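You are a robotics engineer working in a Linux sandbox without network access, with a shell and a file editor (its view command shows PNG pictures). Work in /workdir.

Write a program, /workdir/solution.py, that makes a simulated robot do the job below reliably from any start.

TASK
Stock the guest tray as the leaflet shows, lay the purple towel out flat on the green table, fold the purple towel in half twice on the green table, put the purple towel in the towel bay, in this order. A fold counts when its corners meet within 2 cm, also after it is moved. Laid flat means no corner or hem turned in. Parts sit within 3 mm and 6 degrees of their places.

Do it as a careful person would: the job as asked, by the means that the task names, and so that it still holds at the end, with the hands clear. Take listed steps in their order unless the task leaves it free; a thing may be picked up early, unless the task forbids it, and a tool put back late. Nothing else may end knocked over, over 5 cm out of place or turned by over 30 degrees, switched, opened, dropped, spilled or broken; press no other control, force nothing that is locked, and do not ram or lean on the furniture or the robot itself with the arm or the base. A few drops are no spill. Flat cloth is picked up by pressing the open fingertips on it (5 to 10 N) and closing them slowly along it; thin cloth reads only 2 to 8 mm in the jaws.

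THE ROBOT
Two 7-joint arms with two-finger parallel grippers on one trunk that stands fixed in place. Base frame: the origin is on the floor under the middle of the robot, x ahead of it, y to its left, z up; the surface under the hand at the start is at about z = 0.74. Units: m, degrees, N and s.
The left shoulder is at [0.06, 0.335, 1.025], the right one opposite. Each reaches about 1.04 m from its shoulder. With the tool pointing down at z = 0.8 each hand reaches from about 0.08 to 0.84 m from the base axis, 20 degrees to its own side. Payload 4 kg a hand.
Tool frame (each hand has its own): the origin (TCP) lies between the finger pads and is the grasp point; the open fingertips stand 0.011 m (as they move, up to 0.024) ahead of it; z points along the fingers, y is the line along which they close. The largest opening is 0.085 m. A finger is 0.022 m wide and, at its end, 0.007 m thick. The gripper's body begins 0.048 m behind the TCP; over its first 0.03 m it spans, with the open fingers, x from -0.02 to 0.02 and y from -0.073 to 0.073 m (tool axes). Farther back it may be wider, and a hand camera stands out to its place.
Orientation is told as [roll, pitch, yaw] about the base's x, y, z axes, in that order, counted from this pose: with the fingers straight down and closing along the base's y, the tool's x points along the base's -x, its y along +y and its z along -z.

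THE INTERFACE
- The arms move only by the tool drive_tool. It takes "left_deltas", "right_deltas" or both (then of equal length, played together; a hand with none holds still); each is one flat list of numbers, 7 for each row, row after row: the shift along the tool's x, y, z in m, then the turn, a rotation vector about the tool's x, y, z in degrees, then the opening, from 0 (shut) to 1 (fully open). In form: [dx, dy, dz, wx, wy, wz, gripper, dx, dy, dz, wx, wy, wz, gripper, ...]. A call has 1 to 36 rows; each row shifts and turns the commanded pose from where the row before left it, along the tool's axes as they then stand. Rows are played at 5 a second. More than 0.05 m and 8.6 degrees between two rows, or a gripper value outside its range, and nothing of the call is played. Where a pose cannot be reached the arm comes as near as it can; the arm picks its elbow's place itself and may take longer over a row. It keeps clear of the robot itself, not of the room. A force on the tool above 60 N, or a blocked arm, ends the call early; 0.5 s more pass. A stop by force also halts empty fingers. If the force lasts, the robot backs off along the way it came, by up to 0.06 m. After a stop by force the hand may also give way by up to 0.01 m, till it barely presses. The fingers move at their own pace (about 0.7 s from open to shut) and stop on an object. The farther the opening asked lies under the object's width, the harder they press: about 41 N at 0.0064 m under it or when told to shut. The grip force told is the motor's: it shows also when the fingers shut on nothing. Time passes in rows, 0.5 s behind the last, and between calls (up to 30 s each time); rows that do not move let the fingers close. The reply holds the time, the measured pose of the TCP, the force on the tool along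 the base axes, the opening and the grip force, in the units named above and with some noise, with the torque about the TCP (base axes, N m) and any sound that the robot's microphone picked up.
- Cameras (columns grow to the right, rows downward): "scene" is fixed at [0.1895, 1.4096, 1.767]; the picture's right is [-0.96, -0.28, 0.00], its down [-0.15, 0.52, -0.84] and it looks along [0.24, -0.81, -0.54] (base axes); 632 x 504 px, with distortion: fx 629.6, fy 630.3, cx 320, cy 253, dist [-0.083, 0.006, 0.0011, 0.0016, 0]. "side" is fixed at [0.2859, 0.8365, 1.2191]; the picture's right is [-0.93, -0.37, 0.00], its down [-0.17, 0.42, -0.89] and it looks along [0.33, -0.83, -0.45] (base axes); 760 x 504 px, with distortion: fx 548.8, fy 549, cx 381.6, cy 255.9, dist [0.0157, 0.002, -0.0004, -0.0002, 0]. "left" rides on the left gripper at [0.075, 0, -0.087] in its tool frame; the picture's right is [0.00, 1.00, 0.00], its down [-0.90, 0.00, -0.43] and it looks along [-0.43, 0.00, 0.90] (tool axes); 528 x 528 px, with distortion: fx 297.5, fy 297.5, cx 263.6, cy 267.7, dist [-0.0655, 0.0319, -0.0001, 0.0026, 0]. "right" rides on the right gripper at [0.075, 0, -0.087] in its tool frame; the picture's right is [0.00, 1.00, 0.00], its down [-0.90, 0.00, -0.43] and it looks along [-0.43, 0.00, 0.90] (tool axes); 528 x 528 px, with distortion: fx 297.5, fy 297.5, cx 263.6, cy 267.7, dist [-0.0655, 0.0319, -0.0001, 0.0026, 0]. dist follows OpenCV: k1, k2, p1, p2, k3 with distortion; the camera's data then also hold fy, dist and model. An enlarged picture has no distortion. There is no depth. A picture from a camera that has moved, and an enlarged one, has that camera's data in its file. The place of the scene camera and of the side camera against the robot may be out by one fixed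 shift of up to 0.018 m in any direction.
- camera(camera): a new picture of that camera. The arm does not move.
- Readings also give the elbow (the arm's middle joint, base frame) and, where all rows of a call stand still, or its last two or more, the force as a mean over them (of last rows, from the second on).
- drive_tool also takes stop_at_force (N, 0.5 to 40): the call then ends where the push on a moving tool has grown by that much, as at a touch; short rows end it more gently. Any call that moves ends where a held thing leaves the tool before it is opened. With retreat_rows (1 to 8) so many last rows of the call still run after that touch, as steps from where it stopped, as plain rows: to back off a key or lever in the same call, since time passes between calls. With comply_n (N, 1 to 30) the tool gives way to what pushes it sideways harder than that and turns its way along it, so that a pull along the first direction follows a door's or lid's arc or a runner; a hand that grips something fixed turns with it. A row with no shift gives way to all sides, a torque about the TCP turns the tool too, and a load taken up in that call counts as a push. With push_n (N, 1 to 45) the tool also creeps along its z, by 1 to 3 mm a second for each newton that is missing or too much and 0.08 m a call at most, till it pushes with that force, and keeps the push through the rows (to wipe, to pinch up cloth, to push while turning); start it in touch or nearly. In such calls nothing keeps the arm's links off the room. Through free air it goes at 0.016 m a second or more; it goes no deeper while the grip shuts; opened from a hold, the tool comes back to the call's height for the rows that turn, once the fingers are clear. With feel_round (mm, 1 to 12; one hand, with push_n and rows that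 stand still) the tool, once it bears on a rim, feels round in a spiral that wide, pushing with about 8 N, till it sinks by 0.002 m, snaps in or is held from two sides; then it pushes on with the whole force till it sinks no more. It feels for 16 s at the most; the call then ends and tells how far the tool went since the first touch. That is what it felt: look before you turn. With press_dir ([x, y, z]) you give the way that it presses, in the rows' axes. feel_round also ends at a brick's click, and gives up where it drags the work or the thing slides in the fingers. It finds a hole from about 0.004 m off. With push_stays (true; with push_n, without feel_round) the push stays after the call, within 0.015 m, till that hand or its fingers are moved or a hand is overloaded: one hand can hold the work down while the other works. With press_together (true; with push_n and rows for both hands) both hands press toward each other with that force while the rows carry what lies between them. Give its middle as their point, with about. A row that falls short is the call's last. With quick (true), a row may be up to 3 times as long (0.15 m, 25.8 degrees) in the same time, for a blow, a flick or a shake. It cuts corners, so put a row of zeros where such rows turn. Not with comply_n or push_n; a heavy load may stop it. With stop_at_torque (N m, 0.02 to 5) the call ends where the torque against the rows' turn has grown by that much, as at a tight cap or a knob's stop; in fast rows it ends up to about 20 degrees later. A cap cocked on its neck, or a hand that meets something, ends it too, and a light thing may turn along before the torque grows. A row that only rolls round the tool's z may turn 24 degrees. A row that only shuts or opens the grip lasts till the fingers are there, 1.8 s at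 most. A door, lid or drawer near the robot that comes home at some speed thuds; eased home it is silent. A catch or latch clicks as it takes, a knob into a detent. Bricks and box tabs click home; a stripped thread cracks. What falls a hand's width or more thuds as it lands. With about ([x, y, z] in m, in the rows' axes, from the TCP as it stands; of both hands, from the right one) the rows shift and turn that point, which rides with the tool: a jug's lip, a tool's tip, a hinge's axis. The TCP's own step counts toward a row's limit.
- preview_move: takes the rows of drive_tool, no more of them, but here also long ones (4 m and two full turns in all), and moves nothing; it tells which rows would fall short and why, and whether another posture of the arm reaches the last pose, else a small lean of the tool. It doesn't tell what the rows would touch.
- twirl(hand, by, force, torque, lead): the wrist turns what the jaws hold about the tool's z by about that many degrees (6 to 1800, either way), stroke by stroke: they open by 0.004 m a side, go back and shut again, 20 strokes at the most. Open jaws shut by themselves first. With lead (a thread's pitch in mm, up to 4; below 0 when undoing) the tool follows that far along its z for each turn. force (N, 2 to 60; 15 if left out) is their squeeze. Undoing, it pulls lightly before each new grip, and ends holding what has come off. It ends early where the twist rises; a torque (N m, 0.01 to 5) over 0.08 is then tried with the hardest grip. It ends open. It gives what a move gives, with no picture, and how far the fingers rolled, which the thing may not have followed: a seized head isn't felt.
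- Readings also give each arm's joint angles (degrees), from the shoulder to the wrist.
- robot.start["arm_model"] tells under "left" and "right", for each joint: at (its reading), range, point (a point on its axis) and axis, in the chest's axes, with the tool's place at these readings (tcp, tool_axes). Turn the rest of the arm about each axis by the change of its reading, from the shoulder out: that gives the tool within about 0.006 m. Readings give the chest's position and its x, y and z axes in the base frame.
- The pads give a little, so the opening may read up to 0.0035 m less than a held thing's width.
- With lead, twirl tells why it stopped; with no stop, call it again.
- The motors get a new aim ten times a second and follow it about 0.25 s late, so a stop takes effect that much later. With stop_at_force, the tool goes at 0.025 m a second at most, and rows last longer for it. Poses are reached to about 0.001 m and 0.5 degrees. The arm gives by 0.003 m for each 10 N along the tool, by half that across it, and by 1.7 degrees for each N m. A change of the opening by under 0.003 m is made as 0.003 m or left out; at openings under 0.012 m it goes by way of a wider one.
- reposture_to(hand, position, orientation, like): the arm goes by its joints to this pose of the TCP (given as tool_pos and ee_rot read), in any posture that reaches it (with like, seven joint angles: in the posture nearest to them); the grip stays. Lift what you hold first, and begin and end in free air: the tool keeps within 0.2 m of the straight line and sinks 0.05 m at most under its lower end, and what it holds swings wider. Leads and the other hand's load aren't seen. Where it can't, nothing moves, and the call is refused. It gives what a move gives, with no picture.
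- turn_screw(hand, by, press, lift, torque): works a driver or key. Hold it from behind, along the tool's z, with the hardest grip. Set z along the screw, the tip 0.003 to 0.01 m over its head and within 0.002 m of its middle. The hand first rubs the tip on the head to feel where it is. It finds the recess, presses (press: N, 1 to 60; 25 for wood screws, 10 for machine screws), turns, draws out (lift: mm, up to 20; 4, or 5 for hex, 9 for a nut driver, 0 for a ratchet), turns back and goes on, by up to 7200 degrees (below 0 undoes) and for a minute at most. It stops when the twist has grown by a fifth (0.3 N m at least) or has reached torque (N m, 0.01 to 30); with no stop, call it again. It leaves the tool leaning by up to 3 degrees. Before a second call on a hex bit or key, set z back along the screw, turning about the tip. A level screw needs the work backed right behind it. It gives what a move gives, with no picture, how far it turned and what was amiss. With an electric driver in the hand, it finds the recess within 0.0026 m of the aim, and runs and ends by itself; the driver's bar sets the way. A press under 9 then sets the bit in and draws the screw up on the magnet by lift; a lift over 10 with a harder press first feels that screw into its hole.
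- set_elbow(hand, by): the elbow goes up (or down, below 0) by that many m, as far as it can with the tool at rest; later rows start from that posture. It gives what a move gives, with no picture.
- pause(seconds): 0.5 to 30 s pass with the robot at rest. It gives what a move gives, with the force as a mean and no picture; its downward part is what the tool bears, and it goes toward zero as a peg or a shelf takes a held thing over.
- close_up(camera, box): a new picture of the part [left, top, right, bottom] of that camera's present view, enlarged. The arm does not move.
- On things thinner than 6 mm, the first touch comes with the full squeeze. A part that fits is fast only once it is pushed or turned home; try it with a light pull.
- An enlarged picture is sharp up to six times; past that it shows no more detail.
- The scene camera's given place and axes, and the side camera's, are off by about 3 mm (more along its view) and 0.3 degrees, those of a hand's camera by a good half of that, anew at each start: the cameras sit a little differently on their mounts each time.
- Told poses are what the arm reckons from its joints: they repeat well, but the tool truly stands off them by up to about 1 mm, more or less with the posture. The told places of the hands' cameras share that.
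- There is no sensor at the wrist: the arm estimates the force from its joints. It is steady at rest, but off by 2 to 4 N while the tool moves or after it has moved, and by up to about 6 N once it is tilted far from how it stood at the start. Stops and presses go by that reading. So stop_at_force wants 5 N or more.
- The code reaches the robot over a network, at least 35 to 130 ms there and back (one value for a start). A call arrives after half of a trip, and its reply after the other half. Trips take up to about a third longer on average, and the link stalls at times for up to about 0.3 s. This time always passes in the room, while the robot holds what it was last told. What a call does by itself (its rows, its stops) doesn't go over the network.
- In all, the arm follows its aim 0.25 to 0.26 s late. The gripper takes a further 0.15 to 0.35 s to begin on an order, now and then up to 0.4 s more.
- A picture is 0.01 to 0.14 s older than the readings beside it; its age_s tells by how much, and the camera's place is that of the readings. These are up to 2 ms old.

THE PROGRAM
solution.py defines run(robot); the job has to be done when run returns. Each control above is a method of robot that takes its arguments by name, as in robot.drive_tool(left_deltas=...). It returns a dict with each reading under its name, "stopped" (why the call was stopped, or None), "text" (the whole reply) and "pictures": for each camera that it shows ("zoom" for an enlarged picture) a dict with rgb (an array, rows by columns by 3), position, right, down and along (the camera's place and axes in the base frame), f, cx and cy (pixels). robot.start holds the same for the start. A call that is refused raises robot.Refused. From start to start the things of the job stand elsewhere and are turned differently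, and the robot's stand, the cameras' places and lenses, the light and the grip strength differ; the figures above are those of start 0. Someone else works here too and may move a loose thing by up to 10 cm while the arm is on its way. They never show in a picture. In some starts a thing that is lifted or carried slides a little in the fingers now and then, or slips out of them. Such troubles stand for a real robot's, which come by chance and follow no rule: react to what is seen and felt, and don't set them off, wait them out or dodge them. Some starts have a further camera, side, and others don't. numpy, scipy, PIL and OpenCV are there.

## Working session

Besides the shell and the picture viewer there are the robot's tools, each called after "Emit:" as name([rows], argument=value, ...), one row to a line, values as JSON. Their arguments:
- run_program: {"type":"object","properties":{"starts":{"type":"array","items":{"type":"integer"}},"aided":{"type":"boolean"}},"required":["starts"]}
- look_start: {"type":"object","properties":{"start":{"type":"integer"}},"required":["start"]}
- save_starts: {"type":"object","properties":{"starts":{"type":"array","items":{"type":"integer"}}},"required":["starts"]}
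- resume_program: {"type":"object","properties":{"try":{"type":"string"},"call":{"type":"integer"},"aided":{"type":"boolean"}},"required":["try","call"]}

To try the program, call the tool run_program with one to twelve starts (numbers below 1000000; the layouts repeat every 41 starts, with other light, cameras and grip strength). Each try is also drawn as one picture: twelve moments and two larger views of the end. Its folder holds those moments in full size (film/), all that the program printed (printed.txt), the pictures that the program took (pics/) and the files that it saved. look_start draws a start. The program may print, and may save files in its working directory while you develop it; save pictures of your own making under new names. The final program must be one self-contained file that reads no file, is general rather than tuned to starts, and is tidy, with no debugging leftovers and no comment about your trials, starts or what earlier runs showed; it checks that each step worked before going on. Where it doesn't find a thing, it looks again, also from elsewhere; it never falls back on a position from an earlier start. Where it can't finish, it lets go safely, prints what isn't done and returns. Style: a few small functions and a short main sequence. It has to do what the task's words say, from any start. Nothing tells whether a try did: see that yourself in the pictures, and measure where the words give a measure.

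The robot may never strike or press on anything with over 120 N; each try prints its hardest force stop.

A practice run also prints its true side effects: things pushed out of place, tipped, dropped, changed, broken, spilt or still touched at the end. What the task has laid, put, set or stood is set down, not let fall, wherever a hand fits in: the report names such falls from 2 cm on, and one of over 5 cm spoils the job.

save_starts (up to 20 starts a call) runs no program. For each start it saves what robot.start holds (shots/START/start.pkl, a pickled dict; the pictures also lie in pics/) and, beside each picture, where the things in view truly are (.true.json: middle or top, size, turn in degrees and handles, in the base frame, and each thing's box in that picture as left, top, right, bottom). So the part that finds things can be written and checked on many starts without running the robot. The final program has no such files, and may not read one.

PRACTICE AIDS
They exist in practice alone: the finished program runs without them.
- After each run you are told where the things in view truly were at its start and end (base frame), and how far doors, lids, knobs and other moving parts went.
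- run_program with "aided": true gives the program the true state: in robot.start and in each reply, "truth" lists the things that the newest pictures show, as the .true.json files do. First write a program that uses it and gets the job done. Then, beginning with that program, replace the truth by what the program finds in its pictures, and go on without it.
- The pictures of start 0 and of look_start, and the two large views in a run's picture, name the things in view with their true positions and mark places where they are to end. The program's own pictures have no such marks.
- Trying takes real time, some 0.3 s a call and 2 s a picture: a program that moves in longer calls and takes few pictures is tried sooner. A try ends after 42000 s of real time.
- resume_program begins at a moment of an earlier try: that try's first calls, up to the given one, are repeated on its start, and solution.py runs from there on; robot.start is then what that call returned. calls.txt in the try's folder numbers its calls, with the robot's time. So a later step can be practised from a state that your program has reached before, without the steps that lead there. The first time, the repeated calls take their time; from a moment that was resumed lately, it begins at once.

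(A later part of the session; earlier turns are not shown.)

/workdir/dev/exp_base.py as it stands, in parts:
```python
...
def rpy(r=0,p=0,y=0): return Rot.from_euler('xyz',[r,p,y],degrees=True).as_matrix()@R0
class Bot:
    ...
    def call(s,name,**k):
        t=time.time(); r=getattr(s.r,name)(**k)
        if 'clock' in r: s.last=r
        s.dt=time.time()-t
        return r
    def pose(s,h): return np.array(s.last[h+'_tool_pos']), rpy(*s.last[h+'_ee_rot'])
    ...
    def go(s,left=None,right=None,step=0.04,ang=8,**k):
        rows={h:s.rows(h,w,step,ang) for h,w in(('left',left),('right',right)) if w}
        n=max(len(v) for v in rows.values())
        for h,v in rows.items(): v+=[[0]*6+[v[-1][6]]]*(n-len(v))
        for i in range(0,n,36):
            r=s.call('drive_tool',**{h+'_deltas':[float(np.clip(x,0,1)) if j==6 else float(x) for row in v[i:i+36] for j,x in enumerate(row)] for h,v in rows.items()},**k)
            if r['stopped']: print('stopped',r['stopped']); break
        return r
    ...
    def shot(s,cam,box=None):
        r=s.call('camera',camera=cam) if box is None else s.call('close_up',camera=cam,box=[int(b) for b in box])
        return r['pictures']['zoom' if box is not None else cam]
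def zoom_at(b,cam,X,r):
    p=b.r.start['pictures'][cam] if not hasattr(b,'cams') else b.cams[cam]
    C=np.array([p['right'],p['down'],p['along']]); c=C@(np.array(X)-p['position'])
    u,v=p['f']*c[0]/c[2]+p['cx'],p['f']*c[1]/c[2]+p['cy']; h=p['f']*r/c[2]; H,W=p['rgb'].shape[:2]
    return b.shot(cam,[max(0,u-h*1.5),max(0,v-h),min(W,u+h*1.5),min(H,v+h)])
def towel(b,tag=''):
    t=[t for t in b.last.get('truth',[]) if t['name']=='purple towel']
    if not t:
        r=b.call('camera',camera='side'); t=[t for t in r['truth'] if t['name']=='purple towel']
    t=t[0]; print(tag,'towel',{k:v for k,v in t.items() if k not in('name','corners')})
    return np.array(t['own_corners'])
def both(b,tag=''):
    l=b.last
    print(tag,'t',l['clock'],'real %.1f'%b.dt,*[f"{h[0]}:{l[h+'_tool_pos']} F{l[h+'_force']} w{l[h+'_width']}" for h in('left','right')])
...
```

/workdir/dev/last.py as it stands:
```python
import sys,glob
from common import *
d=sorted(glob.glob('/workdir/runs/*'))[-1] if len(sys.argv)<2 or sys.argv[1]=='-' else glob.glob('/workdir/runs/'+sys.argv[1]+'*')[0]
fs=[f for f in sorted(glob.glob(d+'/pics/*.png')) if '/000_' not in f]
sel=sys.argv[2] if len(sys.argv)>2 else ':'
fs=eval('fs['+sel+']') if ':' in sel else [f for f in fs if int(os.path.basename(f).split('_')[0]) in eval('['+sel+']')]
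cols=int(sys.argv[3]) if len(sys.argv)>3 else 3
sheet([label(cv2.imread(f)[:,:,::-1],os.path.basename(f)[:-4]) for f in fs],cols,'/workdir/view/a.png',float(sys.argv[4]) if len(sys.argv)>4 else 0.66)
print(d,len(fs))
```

Emit:
run_program(starts=[0], aided=true)

```text
start 0: the program ran to its end; ended at 28 s after 19 calls; force stops 0; side effects: none; picture: runs/006_start0/film.png
truly, at the start (base frame, m): guest tray middle [0.596, -0.404, 0.753], turned 20.0 degrees; green rinsing cup middle [0.565, 0.404, 0.784], turned -92.0 degrees; green cup lid middle [0.408, 0.394, 0.761], turned 3.0 degrees; shampoo bottle middle [0.641, 0.286, 0.79], turned -92.0 degrees; body wash bottle middle [0.571, 0.289, 0.79], turned -92.0 degrees; white soap dish middle [0.366, 0.254, 0.755], turned 50.0 degrees; yellow soap bar middle [0.492, 0.306, 0.759], turned -92.0 degrees; toothbrush box middle [0.651, 0.421, 0.827], turned -92.0 degrees; toothbrush box middle [0.649, 0.361, 0.827], turned -92.0 degrees; purple towel middle [0.604, 0.005, 0.754], its own corners [[0.731, 0.129, 0.743], [0.484, 0.175, 0.744], [0.489, -0.117, 0.743], [0.687, -0.168, 0.758]], 62% lying open; green table top [0.72, 0.0, 0.74], turned -90.0 degrees; towel bay top [0.619, -0.47, 0.745], turned 20.0 degrees; grey parts board middle [0.529, 0.35, 0.753], turned -92.0 degrees; leaflet middle [0.874, 0.087, 0.873], turned -105.0 degrees
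truly, at the end (base frame, m): guest tray middle [0.596, -0.404, 0.753], turned 20.0 degrees; green rinsing cup middle [0.565, 0.404, 0.784], turned -92.0 degrees; green cup lid middle [0.408, 0.394, 0.761], turned 3.0 degrees; shampoo bottle middle [0.641, 0.286, 0.79], turned -92.0 degrees; body wash bottle middle [0.571, 0.289, 0.79], turned -92.0 degrees; white soap dish middle [0.366, 0.254, 0.755], turned 50.0 degrees; yellow soap bar middle [0.492, 0.306, 0.759], turned -92.0 degrees; toothbrush box middle [0.651, 0.421, 0.827], turned -92.0 degrees; toothbrush box middle [0.649, 0.361, 0.827], turned -92.0 degrees; purple towel middle [0.547, 0.022, 0.743], its own corners [[0.696, 0.179, 0.743], [0.383, 0.177, 0.743], [0.39, -0.116, 0.743], [0.705, -0.134, 0.743]], 95% lying open; green table top [0.72, 0.0, 0.74], turned -90.0 degrees; towel bay top [0.619, -0.47, 0.745], turned 20.0 degrees; grey parts board middle [0.529, 0.35, 0.753], turned -92.0 degrees
 4.7 real 1.9 l:[0.4984, 0.1429, 0.8601] F[-0.1, 0.5, 2.2] w0.0424 r:[0.5038, -0.0874, 0.8599] F[-1.5, -1.4, -0.1] w0.0424
small t 6.3 real 2.9 l:[0.4984, 0.1429, 0.8601] F[0.0, 0.4, 2.3] w0.0424 r:[0.5039, -0.0875, 0.8599] F[-1.2, -1.3, -0.1] w0.0424
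small t 7.2 real 2.1 l:[0.4984, 0.1429, 0.8601] F[0.0, 0.5, 2.3] w0.0424 r:[0.5038, -0.0875, 0.8599] F[-1.4, -1.3, -0.1] w0.0424
small t 8.0 real 1.4 l:[0.4984, 0.1429, 0.8601] F[0.0, 0.5, 2.3] w0.0424 r:[0.5038, -0.0875, 0.8599] F[-1.4, -1.3, 0.0] w0.0424
low t 9.7 real 4.5 l:[0.4992, 0.1436, 0.7744] F[2.2, 0.5, -0.7] w0.0424 r:[0.5031, -0.0865, 0.7713] F[-1.5, 0.3, 0.5] w0.0424
pinched t 20.4 real 80.2 l:[0.5002, 0.1425, 0.768] F[2.1, 0.8, 6.2] w0.0056 r:[0.5038, -0.0848, 0.7668] F[0.1, -1.4, 7.0] w0.004

left_elbow: [0.368, 0.3071, 1.311]
right_tool_pos: [0.5038, -0.0848, 0.7668]
right_ee_rot: [0.2, -0.1, -0.1]
right_force: [0.1, -1.4, 7.0]
right_mean force: [-0.5, -0.68, 6.47]
right_ft_torque: [0.43, -0.17, -0.18]
right_width: 0.004
right_grip_force: 40.7
right_joint angles: [7.1, 52.8, -37.0, 92.7, 40.0, 48.2, 119.3]
right_elbow: [0.3911, -0.2951, 1.2821]
left joints allow a turn about the tool's z of: [70.0, -360.0]
right joints allow a turn about the tool's z of: [360.0, -70.0]
chest position: [-0.0002, 0.0002, 1.0247]
chest axes: [[1.0, 0.0, 0.0002], [0.0, 1.0, 0.0], [-0.0002, 0.0, 1.0]]
 towel {'centre': [0.602, 0.006, 0.754], 'top_z': 0.783, 'own_corners': [[0.731, 0.129, 0.743], [0.479, 0.156, 0.743], [0.489, -0.098, 0.741], [0.687, -0.167, 0.758]], 'lies_open': 0.62}
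lifted t 22.0 real 12.0 l:[0.4998, 0.1434, 0.7855] F[2.0, 0.3, -0.9] w0.0056 r:[0.5027, -0.0864, 0.783] F[-0.5, 2.5, 0.9] w0.004
 towel {'centre': [0.602, 0.006, 0.756], 'top_z': 0.782, 'own_corners': [[0.731, 0.129, 0.743], [0.48, 0.15, 0.745], [0.49, -0.09, 0.744], [0.687, -0.167, 0.758]], 'lies_open': 0.63}
pulled t 24.2 real 18.3 l:[0.4002, 0.1428, 0.7778] F[0.2, -0.6, 0.2] w0.0056 r:[0.4047, -0.0855, 0.7769] F[-1.7, 0.5, 0.9] w0.004
 towel {'centre': [0.546, 0.022, 0.744], 'top_z': 0.767, 'own_corners': [[0.697, 0.178, 0.743], [0.381, 0.156, 0.743], [0.391, -0.098, 0.743], [0.706, -0.134, 0.743]], 'lies_open': 0.92}
released t 27.8 real 19.3 l:[0.4005, 0.1424, 0.8775] F[0.2, 0.0, -0.1] w0.0424 r:[0.4027, -0.0849, 0.8768] F[0.1, -0.2, 0.1] w0.0432
 towel {'centre': [0.547, 0.022, 0.743], 'top_z': 0.753, 'own_corners': [[0.696, 0.179, 0.743], [0.383, 0.177, 0.743], [0.39, -0.116, 0.743], [0.705, -0.134, 0.743]], 'lies_open': 0.95}
```

```bash
cd /workdir; d=$(ls -d runs/* | tail -1); head -12 $d/printed.txt; cd dev; python3 last.py
```

```text
 towel {'centre': [0.604, 0.005, 0.754], 'top_z': 0.783, 'own_corners': [[0.731, 0.129, 0.743], [0.484, 0.175, 0.744], [0.489, -0.117, 0.743], [0.687, -0.168, 0.758]], 'lies_open': 0.62}
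above t 2.4 real 4.8 l:[0.4984, 0.1429, 0.8601] F[0.0, 0.6, 2.3] w0.0424 r:[0.5038, -0.0874, 0.8599] F[-1.4, -1.4, -0.1] w0.0424
settle t 3.5 real 2.0 l:[0.4984, 0.1429, 0.8601] F[-0.1, 0.5, 2.3] w0.0424 r:[0.5039, -0.0874, 0.8599] F[-1.4, -1.4, 0.0] w0.0424
settle t 4.7 real 1.9 l:[0.4984, 0.1429, 0.8601] F[-0.1, 0.5, 2.2] w0.0424 r:[0.5038, -0.0874, 0.8599] F[-1.5, -1.4, -0.1] w0.0424
small t 6.3 real 2.9 l:[0.4984, 0.1429, 0.8601] F[0.0, 0.4, 2.3] w0.0424 r:[0.5039, -0.0875, 0.8599] F[-1.2, -1.3, -0.1] w0.0424
small t 7.2 real 2.1 l:[0.4984, 0.1429, 0.8601] F[0.0, 0.5, 2.3] w0.0424 r:[0.5038, -0.0875, 0.8599] F[-1.4, -1.3, -0.1] w0.0424
small t 8.0 real 1.4 l:[0.4984, 0.1429, 0.8601] F[0.0, 0.5, 2.3] w0.0424 r:[0.5038, -0.0875, 0.8599] F[-1.4, -1.3, 0.0] w0.0424
low t 9.7 real 4.5 l:[0.4992, 0.1436, 0.7744] F[2.2, 0.5, -0.7] w0.0424 r:[0.5031, -0.0865, 0.7713] F[-1.5, 0.3, 0.5] w0.0424
pinched t 20.4 real 80.2 l:[0.5002, 0.1425, 0.768] F[2.1, 0.8, 6.2] w0.0056 r:[0.5038, -0.0848, 0.7668] F[0.1, -1.4, 7.0] w0.004

left_elbow: [0.368, 0.3071, 1.311]
right_tool_pos: [0.5038, -0.0848, 0.7668]
/workdir/runs/006_start0 8
```

View /workdir/view/a.png

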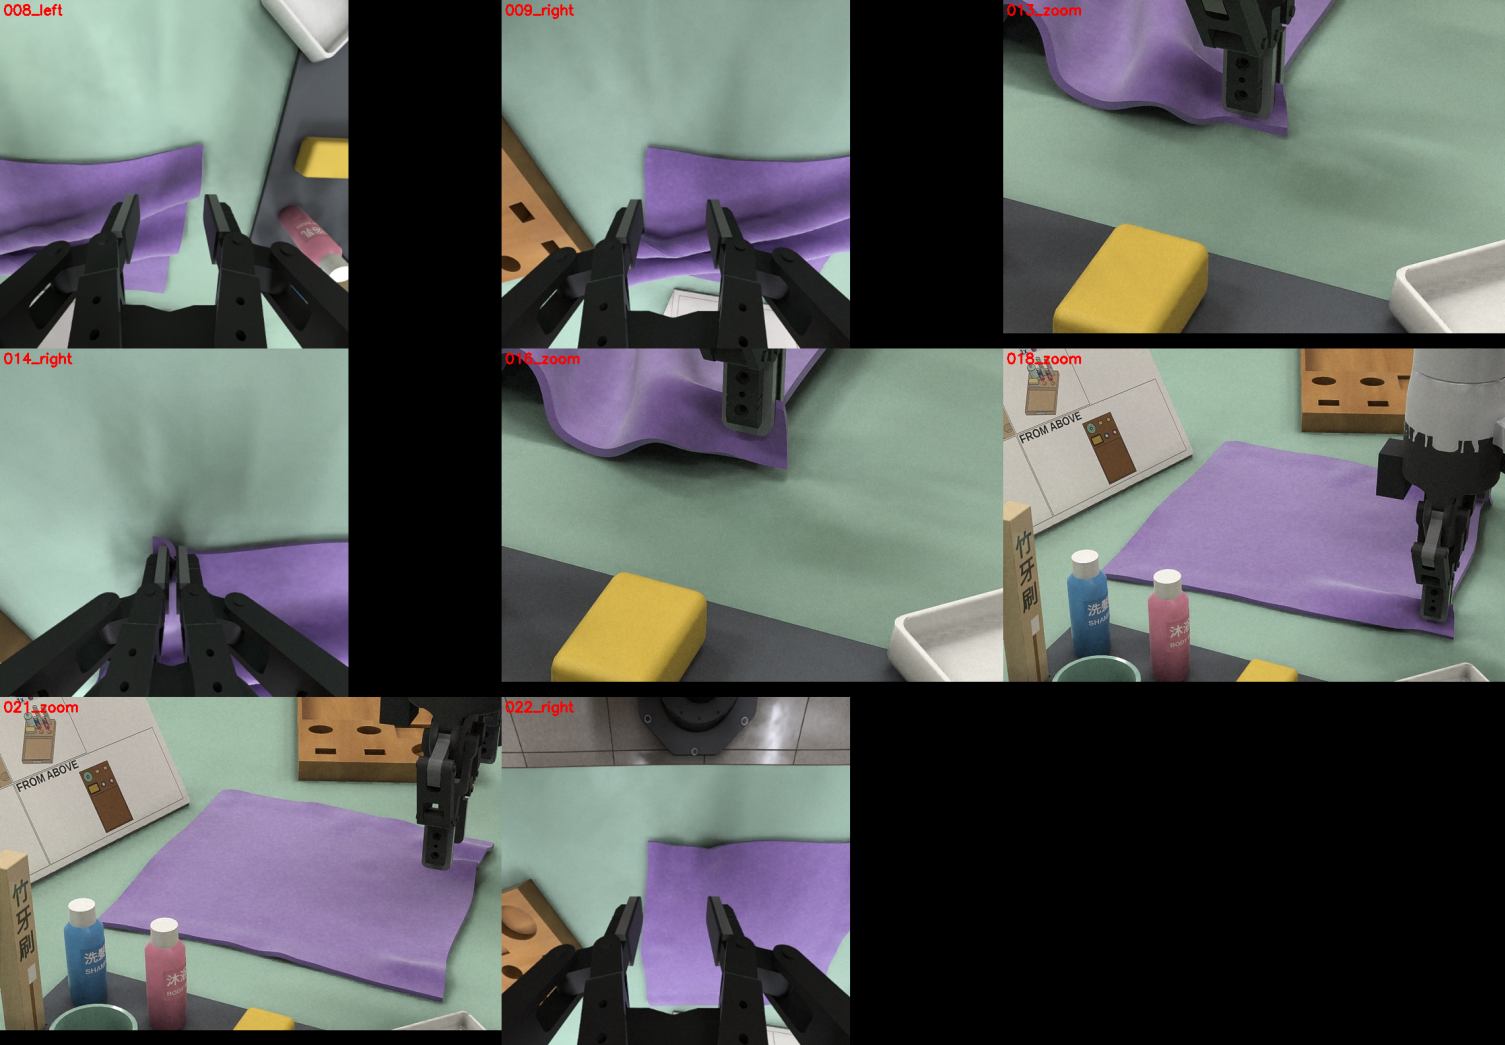

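```bash
cd /workdir; cat runs/006_start0/calls.txt | tail -3; cat >> dev/exp_base.py <<'E'
def pinch2(b,hs,n=10,push=7,pre=4):
    k={}
    for h in hs:
        g=b.grip[h]; k[h+'_deltas']=[x for i in range(n+pre+3) for x in [0.0002*(-1)**i,0,0,0,0,0,float(np.clip(g*(1-(i+1-pre)/n),0,g))]]; b.grip[h]=0
    return b.call('drive_tool',push_n=push,**k)
def getcams(b):
    b.cams={'side':b.shot('side')}
V=np.array; Z=V([0,0,1.]); X=V([1.,0,0]); Y=V([0,1.,0])
def flat(p): return V([p[0],p[1],0.])
E
cat > dev/e3.py <<'E'
def run(robot):
    b=Bot(robot); getcams(b)
    A,B,C,D=towel(b)
    RL,RR=rpy(0,0,90),rpy(0,0,-90)
    pl=flat(A)-0.017*X-0.018*Y; pr=flat(D)-0.017*X+0.018*Y
    b.go(left=[(pl+0.86*Z,RL,0.5),(pl+0.769*Z,RL)],right=[(pr+0.86*Z,RR,0.5),(pr+0.769*Z,RR)]); both(b,'above')
    zoom_at(b,'side',A+0.08*Z,0.16); b.shot('right')
    r=pinch2(b,['left','right']); both(b,'pinched')
    zoom_at(b,'side',A,0.05); b.shot('right'); towel(b)
    el=flat(B)+0.028*X-0.018*Y; er=flat(C)+0.028*X+0.018*Y; er[1]=el[1]+pr[1]-pl[1]
    def arc(p,e,R,ts): return [(p+(e-p)*(1-np.cos(t))/2+Z*(0.768+0.012*t/np.pi+0.10*np.sin(t)),R) for t in ts]
    ts=np.linspace(0,np.pi,17)[1:]
    b.go(left=arc(pl,el,RL,ts[:8]),right=arc(pr,er,RR,ts[:8])); both(b,'mid')
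    zoom_at(b,'side',(A+B)/2+0.03*Z,0.12); towel(b)
    b.go(left=arc(pl,el,RL,ts[8:]),right=arc(pr,er,RR,ts[8:])); both(b,'end')
    zoom_at(b,'side',B+0.05*X,0.08); b.shot('right'); towel(b)
    rel=lambda e,R:[(e+0.782*Z,R,0.5,3),(e+0.86*Z-0.03*X,R)]
    b.go(left=rel(el,RL),right=rel(er,RR),step=0.02); both(b,'released')
    zoom_at(b,'side',(B+C)/2+0.06*X,0.12); b.shot('right'); towel(b)
E
cat dev/exp_base.py dev/e3.py > solution.py
```

```text
17 27.8 s drive_tool
18 28.0 s close_up
19 28.2 s camera
```

Emit:
resume_program(try="006_start0", call=19, aided=true)

```text
start 0: the program ran to its end; ended at 48 s after 15 calls; force stops 0; side effects: none; picture: runs/007_start0/film.png
truly, at the start (base frame, m): guest tray middle [0.596, -0.404, 0.753], turned 20.0 degrees; green rinsing cup middle [0.565, 0.404, 0.784], turned -92.0 degrees; green cup lid middle [0.408, 0.394, 0.761], turned 3.0 degrees; shampoo bottle middle [0.641, 0.286, 0.79], turned -92.0 degrees; body wash bottle middle [0.571, 0.289, 0.79], turned -92.0 degrees; white soap dish middle [0.366, 0.254, 0.755], turned 50.0 degrees; yellow soap bar middle [0.492, 0.306, 0.759], turned -92.0 degrees; toothbrush box middle [0.651, 0.421, 0.827], turned -92.0 degrees; toothbrush box middle [0.649, 0.361, 0.827], turned -92.0 degrees; purple towel middle [0.604, 0.005, 0.754], its own corners [[0.731, 0.129, 0.743], [0.484, 0.175, 0.744], [0.489, -0.117, 0.743], [0.687, -0.168, 0.758]], 62% lying open; green table top [0.72, 0.0, 0.74], turned -90.0 degrees; towel bay top [0.619, -0.47, 0.745], turned 20.0 degrees; grey parts board middle [0.529, 0.35, 0.753], turned -92.0 degrees; leaflet middle [0.874, 0.087, 0.873], turned -105.0 degrees
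truly, at the end (base frame, m): guest tray middle [0.596, -0.404, 0.753], turned 20.0 degrees; green rinsing cup middle [0.565, 0.404, 0.784], turned -92.0 degrees; green cup lid middle [0.408, 0.394, 0.761], turned 3.0 degrees; shampoo bottle middle [0.641, 0.286, 0.79], turned -92.0 degrees; body wash bottle middle [0.571, 0.289, 0.79], turned -92.0 degrees; white soap dish middle [0.366, 0.254, 0.755], turned 50.0 degrees; yellow soap bar middle [0.492, 0.306, 0.759], turned -92.0 degrees; toothbrush box middle [0.651, 0.421, 0.827], turned -92.0 degrees; toothbrush box middle [0.649, 0.361, 0.827], turned -92.0 degrees; purple towel middle [0.462, 0.019, 0.746], its own corners [[0.37, 0.178, 0.745], [0.401, 0.183, 0.743], [0.407, -0.134, 0.743], [0.377, -0.139, 0.745]], 56% lying open; green table top [0.72, 0.0, 0.74], turned -90.0 degrees; towel bay top [0.619, -0.47, 0.745], turned 20.0 degrees; grey parts board middle [0.529, 0.35, 0.753], turned -92.0 degrees
 towel {'centre': [0.547, 0.022, 0.743], 'top_z': 0.753, 'own_corners': [[0.696, 0.179, 0.743], [0.383, 0.177, 0.743], [0.39, -0.116, 0.743], [0.705, -0.134, 0.743]], 'lies_open': 0.95}
above t 32.2 real 8.9 l:[0.6786, 0.1621, 0.7694] F[0.4, 0.2, 2.4] w0.0424 r:[0.6892, -0.1156, 0.7696] F[-0.9, 1.0, -0.7] w0.0432
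pinched t 40.3 real 58.5 l:[0.6806, 0.1615, 0.7676] F[2.1, 1.6, 5.9] w0.004 r:[0.6894, -0.1141, 0.7666] F[-2.0, 0.8, 6.7] w0.0044
 towel {'centre': [0.556, 0.021, 0.743], 'top_z': 0.759, 'own_corners': [[0.682, 0.179, 0.744], [0.398, 0.185, 0.743], [0.405, -0.132, 0.743], [0.691, -0.132, 0.744]], 'lies_open': 0.96}
mid t 42.9 real 19.6 l:[0.5438, 0.1598, 0.8701] F[2.6, -0.2, 0.1] w0.004 r:[0.5523, -0.1177, 0.8689] F[0.6, -0.5, -0.1] w0.0044
 towel {'centre': [0.518, 0.02, 0.771], 'top_z': 0.862, 'own_corners': [[0.544, 0.177, 0.846], [0.398, 0.185, 0.743], [0.404, -0.132, 0.743], [0.554, -0.136, 0.847]], 'lies_open': 0.59}
end t 45.3 real 20.4 l:[0.411, 0.159, 0.7799] F[0.6, 1.4, 1.3] w0.004 r:[0.4178, -0.1177, 0.7802] F[-0.4, -1.2, 1.7] w0.0044
 towel {'centre': [0.466, 0.019, 0.748], 'top_z': 0.773, 'own_corners': [[0.412, 0.177, 0.756], [0.402, 0.179, 0.745], [0.409, -0.133, 0.743], [0.419, -0.136, 0.758]], 'lies_open': 0.47}
released t 47.9 real 13.7 l:[0.3816, 0.1589, 0.8594] F[0.5, 0.6, -0.3] w0.0424 r:[0.3889, -0.1185, 0.8607] F[0.1, 0.2, -0.2] w0.042
 towel {'centre': [0.462, 0.019, 0.746], 'top_z': 0.763, 'own_corners': [[0.37, 0.178, 0.745], [0.401, 0.183, 0.743], [0.407, -0.134, 0.743], [0.377, -0.139, 0.745]], 'lies_open': 0.56}
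```

```bash
cd /workdir; cd dev; python3 last.py - -11: 4 0.6
```

```text
/workdir/runs/007_start0 11
```

View /workdir/view/a.png

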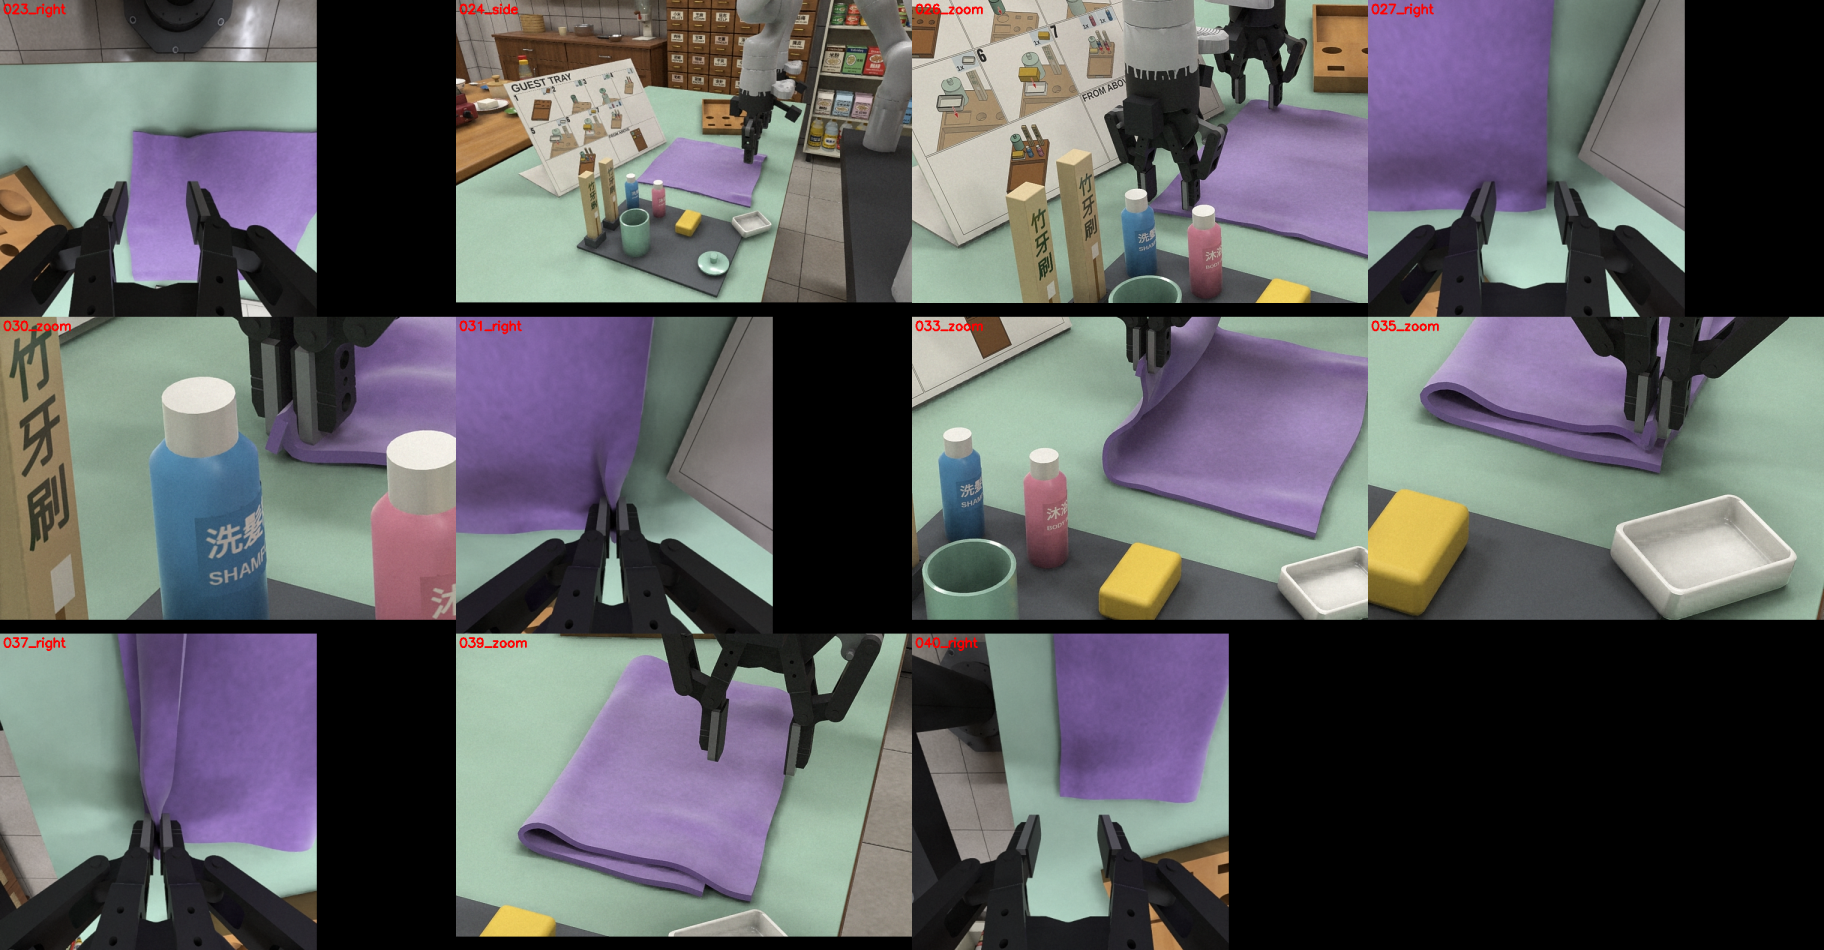

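```bash
cd /workdir; cat runs/007_start0/calls.txt | sed -n 19,28p; cat >> dev/exp_base.py <<'E'
def hemframe(out,tilt,camside):
    "tool frame closing along out; the outer finger is lower by tilt"
    y=out*camside; z=-Z; x=np.cross(y,z); R=np.array([x,y,z]).T
    return Rot.from_rotvec(np.cross(Z,out)*np.radians(tilt)).as_matrix()@R
def pinch3(b,h,out,n=8,push=7,pre=2,keep=1.0):
    g=b.grip[h]; p,R=b.pose(h); d=R.T@(-out*g*0.085/2/n*keep); d[2]=0
    rows=[[0,0,0,0,0,0,g]]*pre+[[*d,0,0,0,g*(1-(i+1)/n)] for i in range(n)]+[[0]*7]*2
    b.grip[h]=0
    return b.call('drive_tool',push_n=push,**{h+'_deltas':[float(x) for r in rows for x in r]})
def arc(p,e,R,z0,z1,hh=0.10,n=16): return [(p+(e-p)*(1-np.cos(t))/2+Z*(z0+(z1-z0)*t/np.pi+hh*np.sin(t)),R) for t in np.linspace(0,np.pi,n+1)[1:]]
E
cat > dev/e4.py <<'E'
def run(robot):
    b=Bot(robot); getcams(b); b.grip={'left':0,'right':0}
    A,B,C,D=towel(b)
    RL,RR=rpy(0,0,90),rpy(0,0,-90)
    pl,pr=flat(b.pose('left')[0]),flat(b.pose('right')[0])
    el=flat(B)+0.042*X-0.018*Y; er=flat(C)+0.042*X+0.018*Y
    b.go(left=arc(pl,el,RL,.768,.78),right=arc(pr,er,RR,.768,.78)); both(b,'end'); towel(b)
    rel=lambda e,R:[(e+0.782*Z,R,0.5,3),(e+0.86*Z-0.03*X,R)]
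    b.go(left=rel(el,RL),right=rel(er,RR),step=0.02); both(b,'released')
    zoom_at(b,'side',(B+C)/2+0.06*X,0.12); A,B,C,D=towel(b)
    # second fold: left hand takes the left end
    out=Y; R=hemframe(out,8,1); w=0.05
    m=flat((A+B)/2)+0.075*X; m[1]=max(A[1],B[1]); p=m+out*(0.005-w/2)
    b.go(left=[(p+0.86*Z,R,w/0.085),(p+0.772*Z,R)],right=[([0.45,-0.35,0.95],RR)]); both(b,'above')
    zoom_at(b,'side',m,0.06)
    pinch3(b,'left',out); both(b,'pinched')
    zoom_at(b,'side',m,0.06); b.shot('left'); A,B,C,D=towel(b)
    p=flat(b.pose('left')[0]); e=flat((C+D)/2)+0.075*X+0.048*Y
    R=hemframe(out,0,1); w=arc(p,e,R,.77,.79)
    b.go(left=w[:8]); both(b,'mid'); zoom_at(b,'side',(p+e)/2+0.79*Z,0.12); towel(b)
    b.go(left=w[8:]); both(b,'end'); zoom_at(b,'side',e+0.76*Z+0.05*Y,0.09); b.shot('left'); towel(b)
    b.go(left=[(e+0.792*Z,R,0.6,3),(e+0.87*Z-0.03*Y,R)],step=0.02); both(b,'released')
    zoom_at(b,'side',e+0.76*Z+0.05*Y,0.09); b.shot('left'); towel(b)
E
cat dev/exp_base.py dev/e4.py > solution.py
```

```text
19 28.2 s camera
20 28.4 s camera
21 32.2 s drive_tool
22 32.4 s close_up
23 32.6 s camera
24 40.3 s drive_tool
25 40.5 s close_up
26 40.6 s camera
27 42.9 s drive_tool
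28 43.0 s close_up
```

Emit:
resume_program(try="007_start0", call=25, aided=true)

```text
start 0: the program crashed; ended at 51 s after 6 calls; force stops 0; side effects: none; picture: runs/008_start0/film.png
truly, at the start (base frame, m): guest tray middle [0.596, -0.404, 0.753], turned 20.0 degrees; green rinsing cup middle [0.565, 0.404, 0.784], turned -92.0 degrees; green cup lid middle [0.408, 0.394, 0.761], turned 3.0 degrees; shampoo bottle middle [0.641, 0.286, 0.79], turned -92.0 degrees; body wash bottle middle [0.571, 0.289, 0.79], turned -92.0 degrees; white soap dish middle [0.366, 0.254, 0.755], turned 50.0 degrees; yellow soap bar middle [0.492, 0.306, 0.759], turned -92.0 degrees; toothbrush box middle [0.651, 0.421, 0.827], turned -92.0 degrees; toothbrush box middle [0.649, 0.361, 0.827], turned -92.0 degrees; purple towel middle [0.604, 0.005, 0.754], its own corners [[0.731, 0.129, 0.743], [0.484, 0.175, 0.744], [0.489, -0.117, 0.743], [0.687, -0.168, 0.758]], 62% lying open; green table top [0.72, 0.0, 0.74], turned -90.0 degrees; towel bay top [0.619, -0.47, 0.745], turned 20.0 degrees; grey parts board middle [0.529, 0.35, 0.753], turned -92.0 degrees; leaflet middle [0.874, 0.087, 0.873], turned -105.0 degrees
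truly, at the end (base frame, m): guest tray middle [0.596, -0.404, 0.753], turned 20.0 degrees; green rinsing cup middle [0.565, 0.404, 0.784], turned -92.0 degrees; green cup lid middle [0.408, 0.394, 0.761], turned 3.0 degrees; shampoo bottle middle [0.641, 0.286, 0.79], turned -92.0 degrees; body wash bottle middle [0.571, 0.289, 0.79], turned -92.0 degrees; white soap dish middle [0.366, 0.254, 0.755], turned 50.0 degrees; yellow soap bar middle [0.492, 0.306, 0.759], turned -92.0 degrees; toothbrush box middle [0.651, 0.421, 0.827], turned -92.0 degrees; toothbrush box middle [0.649, 0.361, 0.827], turned -92.0 degrees; purple towel middle [0.473, 0.015, 0.747], its own corners [[0.399, 0.181, 0.756], [0.402, 0.182, 0.744], [0.395, -0.135, 0.743], [0.391, -0.136, 0.754]], 51% lying open; green table top [0.72, 0.0, 0.74], turned -90.0 degrees; towel bay top [0.619, -0.47, 0.745], turned 20.0 degrees; grey parts board middle [0.529, 0.35, 0.753], turned -92.0 degrees; leaflet middle [0.874, 0.087, 0.873], turned -105.0 degrees
 towel {'centre': [0.556, 0.021, 0.743], 'top_z': 0.759, 'own_corners': [[0.682, 0.179, 0.744], [0.398, 0.185, 0.743], [0.405, -0.132, 0.743], [0.691, -0.132, 0.744]], 'lies_open': 0.96}
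end t 44.6 real 41.9 l:[0.4381, 0.1666, 0.7768] F[0.5, 0.1, 3.3] w0.004 r:[0.4468, -0.1147, 0.7755] F[-1.2, 1.3, 1.4] w0.0044
 towel {'centre': [0.477, 0.016, 0.747], 'top_z': 0.768, 'own_corners': [[0.439, 0.184, 0.753], [0.403, 0.183, 0.745], [0.396, -0.134, 0.743], [0.448, -0.133, 0.753]], 'lies_open': 0.5}
released t 46.9 real 16.6 l:[0.4098, 0.1673, 0.8603] F[2.2, -0.1, 0.4] w0.0424 r:[0.4165, -0.1146, 0.86] F[-0.7, -1.0, 0.8] w0.042
 towel {'centre': [0.473, 0.015, 0.747], 'top_z': 0.763, 'own_corners': [[0.399, 0.181, 0.756], [0.402, 0.182, 0.744], [0.395, -0.135, 0.743], [0.391, -0.136, 0.754]], 'lies_open': 0.51}
above t 50.9 real 8.5 l:[0.4761, 0.162, 0.772] F[0.5, -0.6, 0.3] w0.0484 r:[0.4506, -0.3495, 0.9497] F[-0.9, -0.4, -0.9] w0.042
Traceback (most recent call last):
  File "solution.py", line 92, in run
    zoom_at(b,'side',m,0.06)
    ~~~~~~~^^^^^^^^^^^^^^^^^
  File "solution.py", line 44, in zoom_at
    return b.shot(cam,[max(0,u-h*1.5),max(0,v-h),min(W,u+h*1.5),min(H,v+h)])
           ~~~~~~^^^^^^^^^^^^^^^^^^^^^^^^^^^^^^^^^^^^^^^^^^^^^^^^^^^^^^^^^^^
  File "solution.py", line 38, in shot
    r=s.call('camera',camera=cam) if box is None else s.call('close_up',camera=cam,box=[int(b) for b in box])
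                                                      ~~~~~~^^^^^^^^^^^^^^^^^^^^^^^^^^^^^^^^^^^^^^^^^^^^^^^^^
  File "solution.py", line 10, in call
    t=time.time(); r=getattr(s.r,name)(**k)
                     ~~~~~~~~~~~~~~~~~^^^^^
Refused: 602 is not a number from 0 to 504
```

```bash
cd /workdir; cd dev; python3 last.py - -9: 3 0.7
```

```text
/workdir/runs/008_start0 3
```

View /workdir/view/a.png

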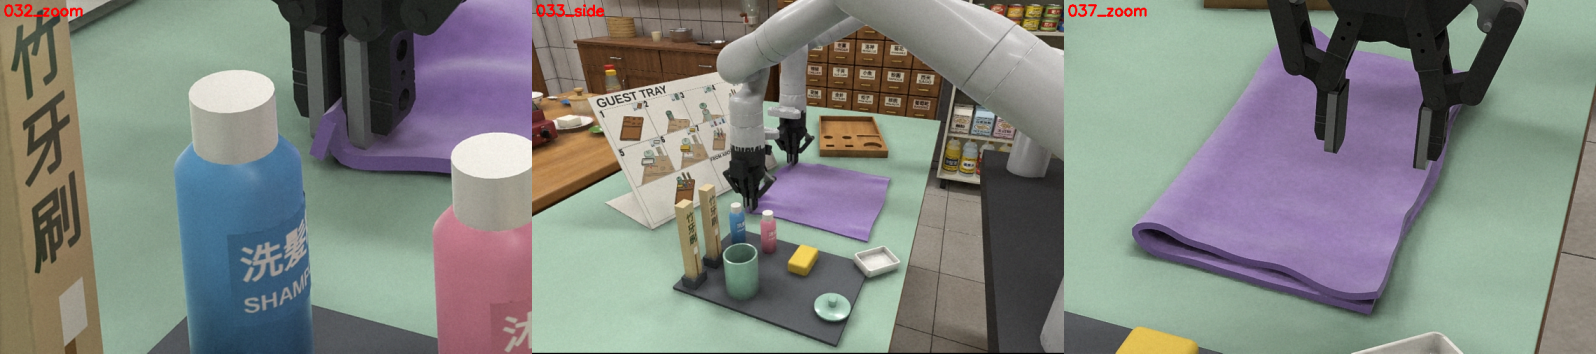

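```bash
cd /workdir; tail -3 runs/008_start0/calls.txt; cat > dev/e5.py <<'E'
def run(robot):
    b=Bot(robot); getcams(b)
    A,B,C,D=towel(b)
    out=Y; m=flat((A+B)/2)+0.075*X+0.75*Z
    zoom_at(b,'side',m,0.06)
    pinch3(b,'left',out); both(b,'pinched')
    zoom_at(b,'side',m,0.06); b.shot('left'); A,B,C,D=towel(b)
    p=flat(b.pose('left')[0]); e=flat((C+D)/2)+0.075*X+0.048*Y
    R=hemframe(out,0,1); w=arc(p,e,R,.77,.792)
    b.go(left=w[:8]); both(b,'mid'); zoom_at(b,'side',(p+e)/2+0.79*Z,0.12); towel(b)
    b.go(left=w[8:]); both(b,'end'); zoom_at(b,'side',e+0.76*Z+0.05*Y,0.09); b.shot('left'); towel(b)
    b.go(left=[(e+0.792*Z,R,0.6,3),(e+0.87*Z-0.03*Y,R)],step=0.02); both(b,'released')
    zoom_at(b,'side',e+0.76*Z+0.05*Y,0.09); b.shot('left'); towel(b)
E
cat dev/exp_base.py dev/e5.py > solution.py
```

```text
28 46.9 s drive_tool
29 47.0 s close_up
30 50.9 s drive_tool
```

Emit:
resume_program(try="008_start0", call=30, aided=true)

```text
start 0: the program ran to its end; ended at 63 s after 13 calls; force stops 0; side effects: none; picture: runs/009_start0/film.png
truly, at the start (base frame, m): guest tray middle [0.596, -0.404, 0.753], turned 20.0 degrees; green rinsing cup middle [0.565, 0.404, 0.784], turned -92.0 degrees; green cup lid middle [0.408, 0.394, 0.761], turned 3.0 degrees; shampoo bottle middle [0.641, 0.286, 0.79], turned -92.0 degrees; body wash bottle middle [0.571, 0.289, 0.79], turned -92.0 degrees; white soap dish middle [0.366, 0.254, 0.755], turned 50.0 degrees; yellow soap bar middle [0.492, 0.306, 0.759], turned -92.0 degrees; toothbrush box middle [0.651, 0.421, 0.827], turned -92.0 degrees; toothbrush box middle [0.649, 0.361, 0.827], turned -92.0 degrees; purple towel middle [0.604, 0.005, 0.754], its own corners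 [[0.731, 0.129, 0.743], [0.484, 0.175, 0.744], [0.489, -0.117, 0.743], [0.687, -0.168, 0.758]], 62% lying open; green table top [0.72, 0.0, 0.74], turned -90.0 degrees; towel bay top [0.619, -0.47, 0.745], turned 20.0 degrees; grey parts board middle [0.529, 0.35, 0.753], turned -92.0 degrees; leaflet middle [0.874, 0.087, 0.873], turned -105.0 degrees
truly, at the end (base frame, m): guest tray middle [0.596, -0.404, 0.753], turned 20.0 degrees; green rinsing cup middle [0.565, 0.404, 0.784], turned -92.0 degrees; green cup lid middle [0.408, 0.394, 0.761], turned 3.0 degrees; shampoo bottle middle [0.641, 0.286, 0.79], turned -92.0 degrees; body wash bottle middle [0.571, 0.289, 0.79], turned -92.0 degrees; white soap dish middle [0.366, 0.254, 0.755], turned 50.0 degrees; yellow soap bar middle [0.492, 0.306, 0.759], turned -92.0 degrees; toothbrush box middle [0.651, 0.421, 0.827], turned -92.0 degrees; toothbrush box middle [0.649, 0.361, 0.827], turned -92.0 degrees; purple towel middle [0.471, -0.066, 0.752], its own corners [[0.388, -0.151, 0.746], [0.391, -0.133, 0.761], [0.395, -0.134, 0.743], [0.39, -0.135, 0.748]], 28% lying open; green table top [0.72, 0.0, 0.74], turned -90.0 degrees; towel bay top [0.619, -0.47, 0.745], turned 20.0 degrees
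 towel {'centre': [0.473, 0.015, 0.747], 'top_z': 0.763, 'own_corners': [[0.399, 0.181, 0.756], [0.402, 0.182, 0.744], [0.395, -0.135, 0.743], [0.391, -0.136, 0.754]], 'lies_open': 0.51}
pinched t 54.3 real 24.8 l:[0.4765, 0.137, 0.7687] F[-0.2, 2.8, 6.0] w0.0064 r:[0.4506, -0.3497, 0.9498] F[-0.8, -0.6, -0.8] w0.042
 towel {'centre': [0.473, 0.015, 0.748], 'top_z': 0.779, 'own_corners': [[0.411, 0.174, 0.776], [0.427, 0.178, 0.743], [0.395, -0.134, 0.743], [0.391, -0.135, 0.754]], 'lies_open': 0.48}
mid t 57.1 real 23.2 l:[0.4716, 0.024, 0.8767] F[0.1, 2.2, -0.3] w0.006 r:[0.4506, -0.3497, 0.9498] F[-0.6, -1.2, 0.9] w0.042
 towel {'centre': [0.472, -0.019, 0.779], 'top_z': 0.89, 'own_corners': [[0.396, 0.001, 0.889], [0.416, 0.061, 0.845], [0.395, -0.134, 0.743], [0.391, -0.135, 0.754]], 'lies_open': 0.31}
end t 59.5 real 19.1 l:[0.4681, -0.0865, 0.7924] F[-1.0, 1.4, 2.0] w0.006 r:[0.4506, -0.3497, 0.9498] F[-1.0, -0.9, 0.3] w0.042
 towel {'centre': [0.471, -0.061, 0.755], 'top_z': 0.806, 'own_corners': [[0.389, -0.105, 0.806], [0.404, -0.058, 0.766], [0.395, -0.134, 0.743], [0.391, -0.134, 0.753]], 'lies_open': 0.27}
released t 62.1 real 14.8 l:[0.4671, -0.1163, 0.8704] F[1.0, 2.6, -0.4] w0.0516 r:[0.4506, -0.3497, 0.9498] F[-1.2, -0.8, 0.4] w0.042
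 towel {'centre': [0.471, -0.066, 0.752], 'top_z': 0.779, 'own_corners': [[0.388, -0.151, 0.746], [0.391, -0.133, 0.761], [0.395, -0.134, 0.743], [0.39, -0.135, 0.748]], 'lies_open': 0.28}
```

```bash
cd /workdir; cd dev; python3 last.py - -8: 4 0.6
```

```text
/workdir/runs/009_start0 8
```

View /workdir/view/a.png

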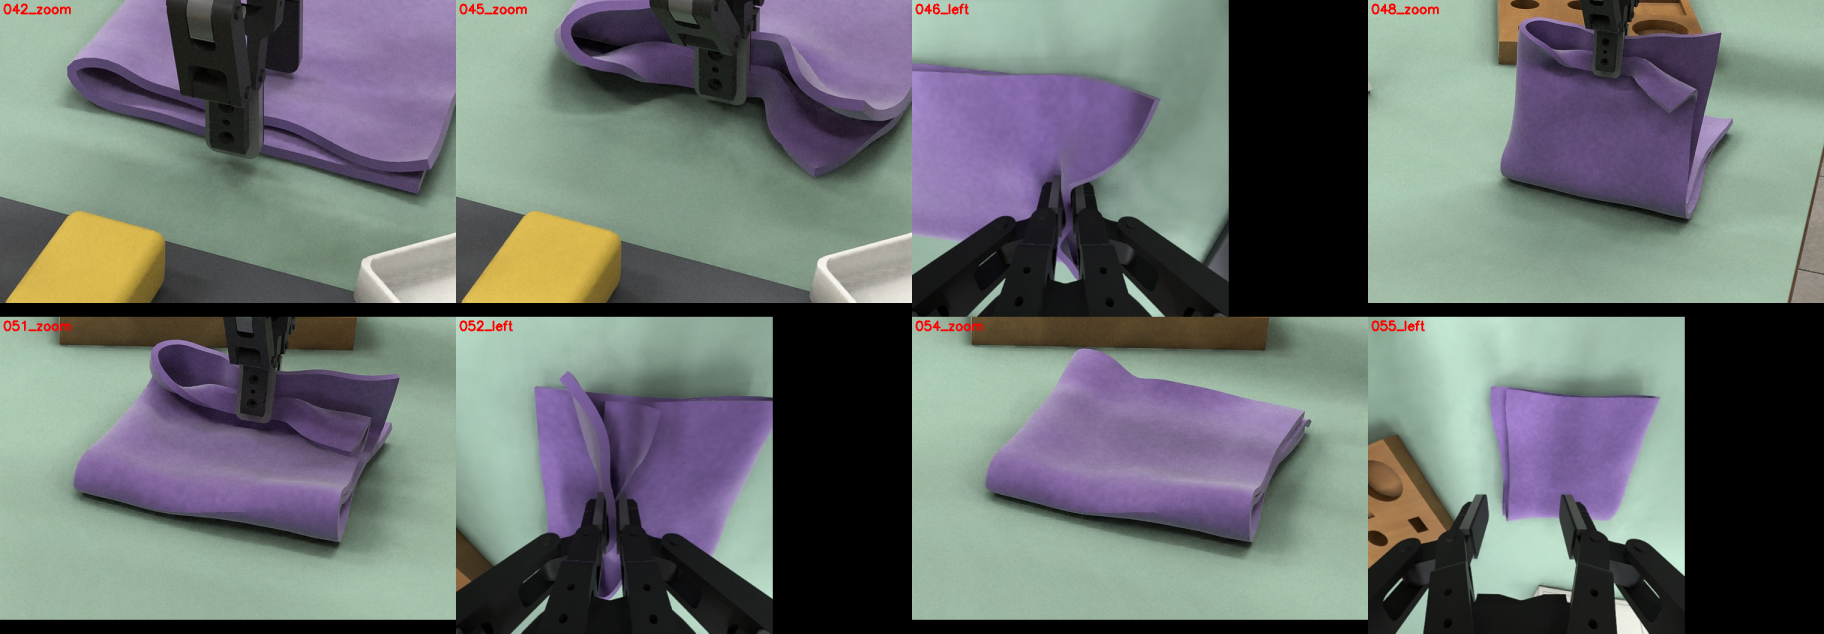

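```bash
cd /workdir; tail -2 runs/009_start0/calls.txt; cat > dev/e6.py <<'E'
def run(robot):
    b=Bot(robot); getcams(b)
    A,B,C,D=towel(b)
    out=-Y; w=0.065; R=hemframe(out,11,-1)
    m=flat(C)+0.07*X; m[1]=A[1]; p=m+out*(0.006-w/2)
    b.go(left=[([0.45,0.25,1.0],rpy(0,0,0))])
    b.go(right=[(p+0.88*Z,R,w/0.085),(p+0.776*Z,R)]); both(b,'above')
    zoom_at(b,'side',m+0.76*Z+0.04*Y,0.09); b.shot('right')
    pinch3(b,'right',out); both(b,'pinched')
    zoom_at(b,'side',m+0.76*Z+0.04*Y,0.09); b.shot('right'); towel(b)
    p=flat(b.pose('right')[0]); R=hemframe(out,0,-1)
    b.go(right=[(p+0.83*Z+0.02*Y,R),(p+0.90*Z+0.06*Y,R),(p+0.96*Z+0.06*Y,R)],step=0.025); both(b,'up')
    zoom_at(b,'side',p+0.86*Z+0.06*Y,0.13); towel(b)
    a=np.radians(20); out=V([np.sin(a),-np.cos(a),0]); R=hemframe(out,0,-1); c=V([0.619,-0.47,0])
    s=c-out*0.06; e=c+out*0.035
    b.go(right=[(s+0.96*Z,R)],step=0.03); b.go(right=[(s+0.905*Z,R)],step=0.02); both(b,'over')
    zoom_at(b,'side',c+0.83*Z,0.13); towel(b)
    b.go(right=[(s+(e-s)*np.sin(t)+Z*(0.795+0.11*np.cos(t)),R) for t in np.linspace(0,np.pi/2,11)[1:]]); both(b,'laid')
    zoom_at(b,'side',c+0.78*Z,0.10); b.shot('right'); towel(b)
    b.go(right=[(e+0.797*Z,R,0.7,3),(e+0.90*Z+0.02*out,R)],step=0.02); both(b,'released')
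    zoom_at(b,'side',c+0.78*Z,0.10); b.shot('right'); towel(b)
E
cat dev/exp_base.py dev/e6.py > solution.py
```

```text
42 62.3 s close_up
43 62.5 s camera
```

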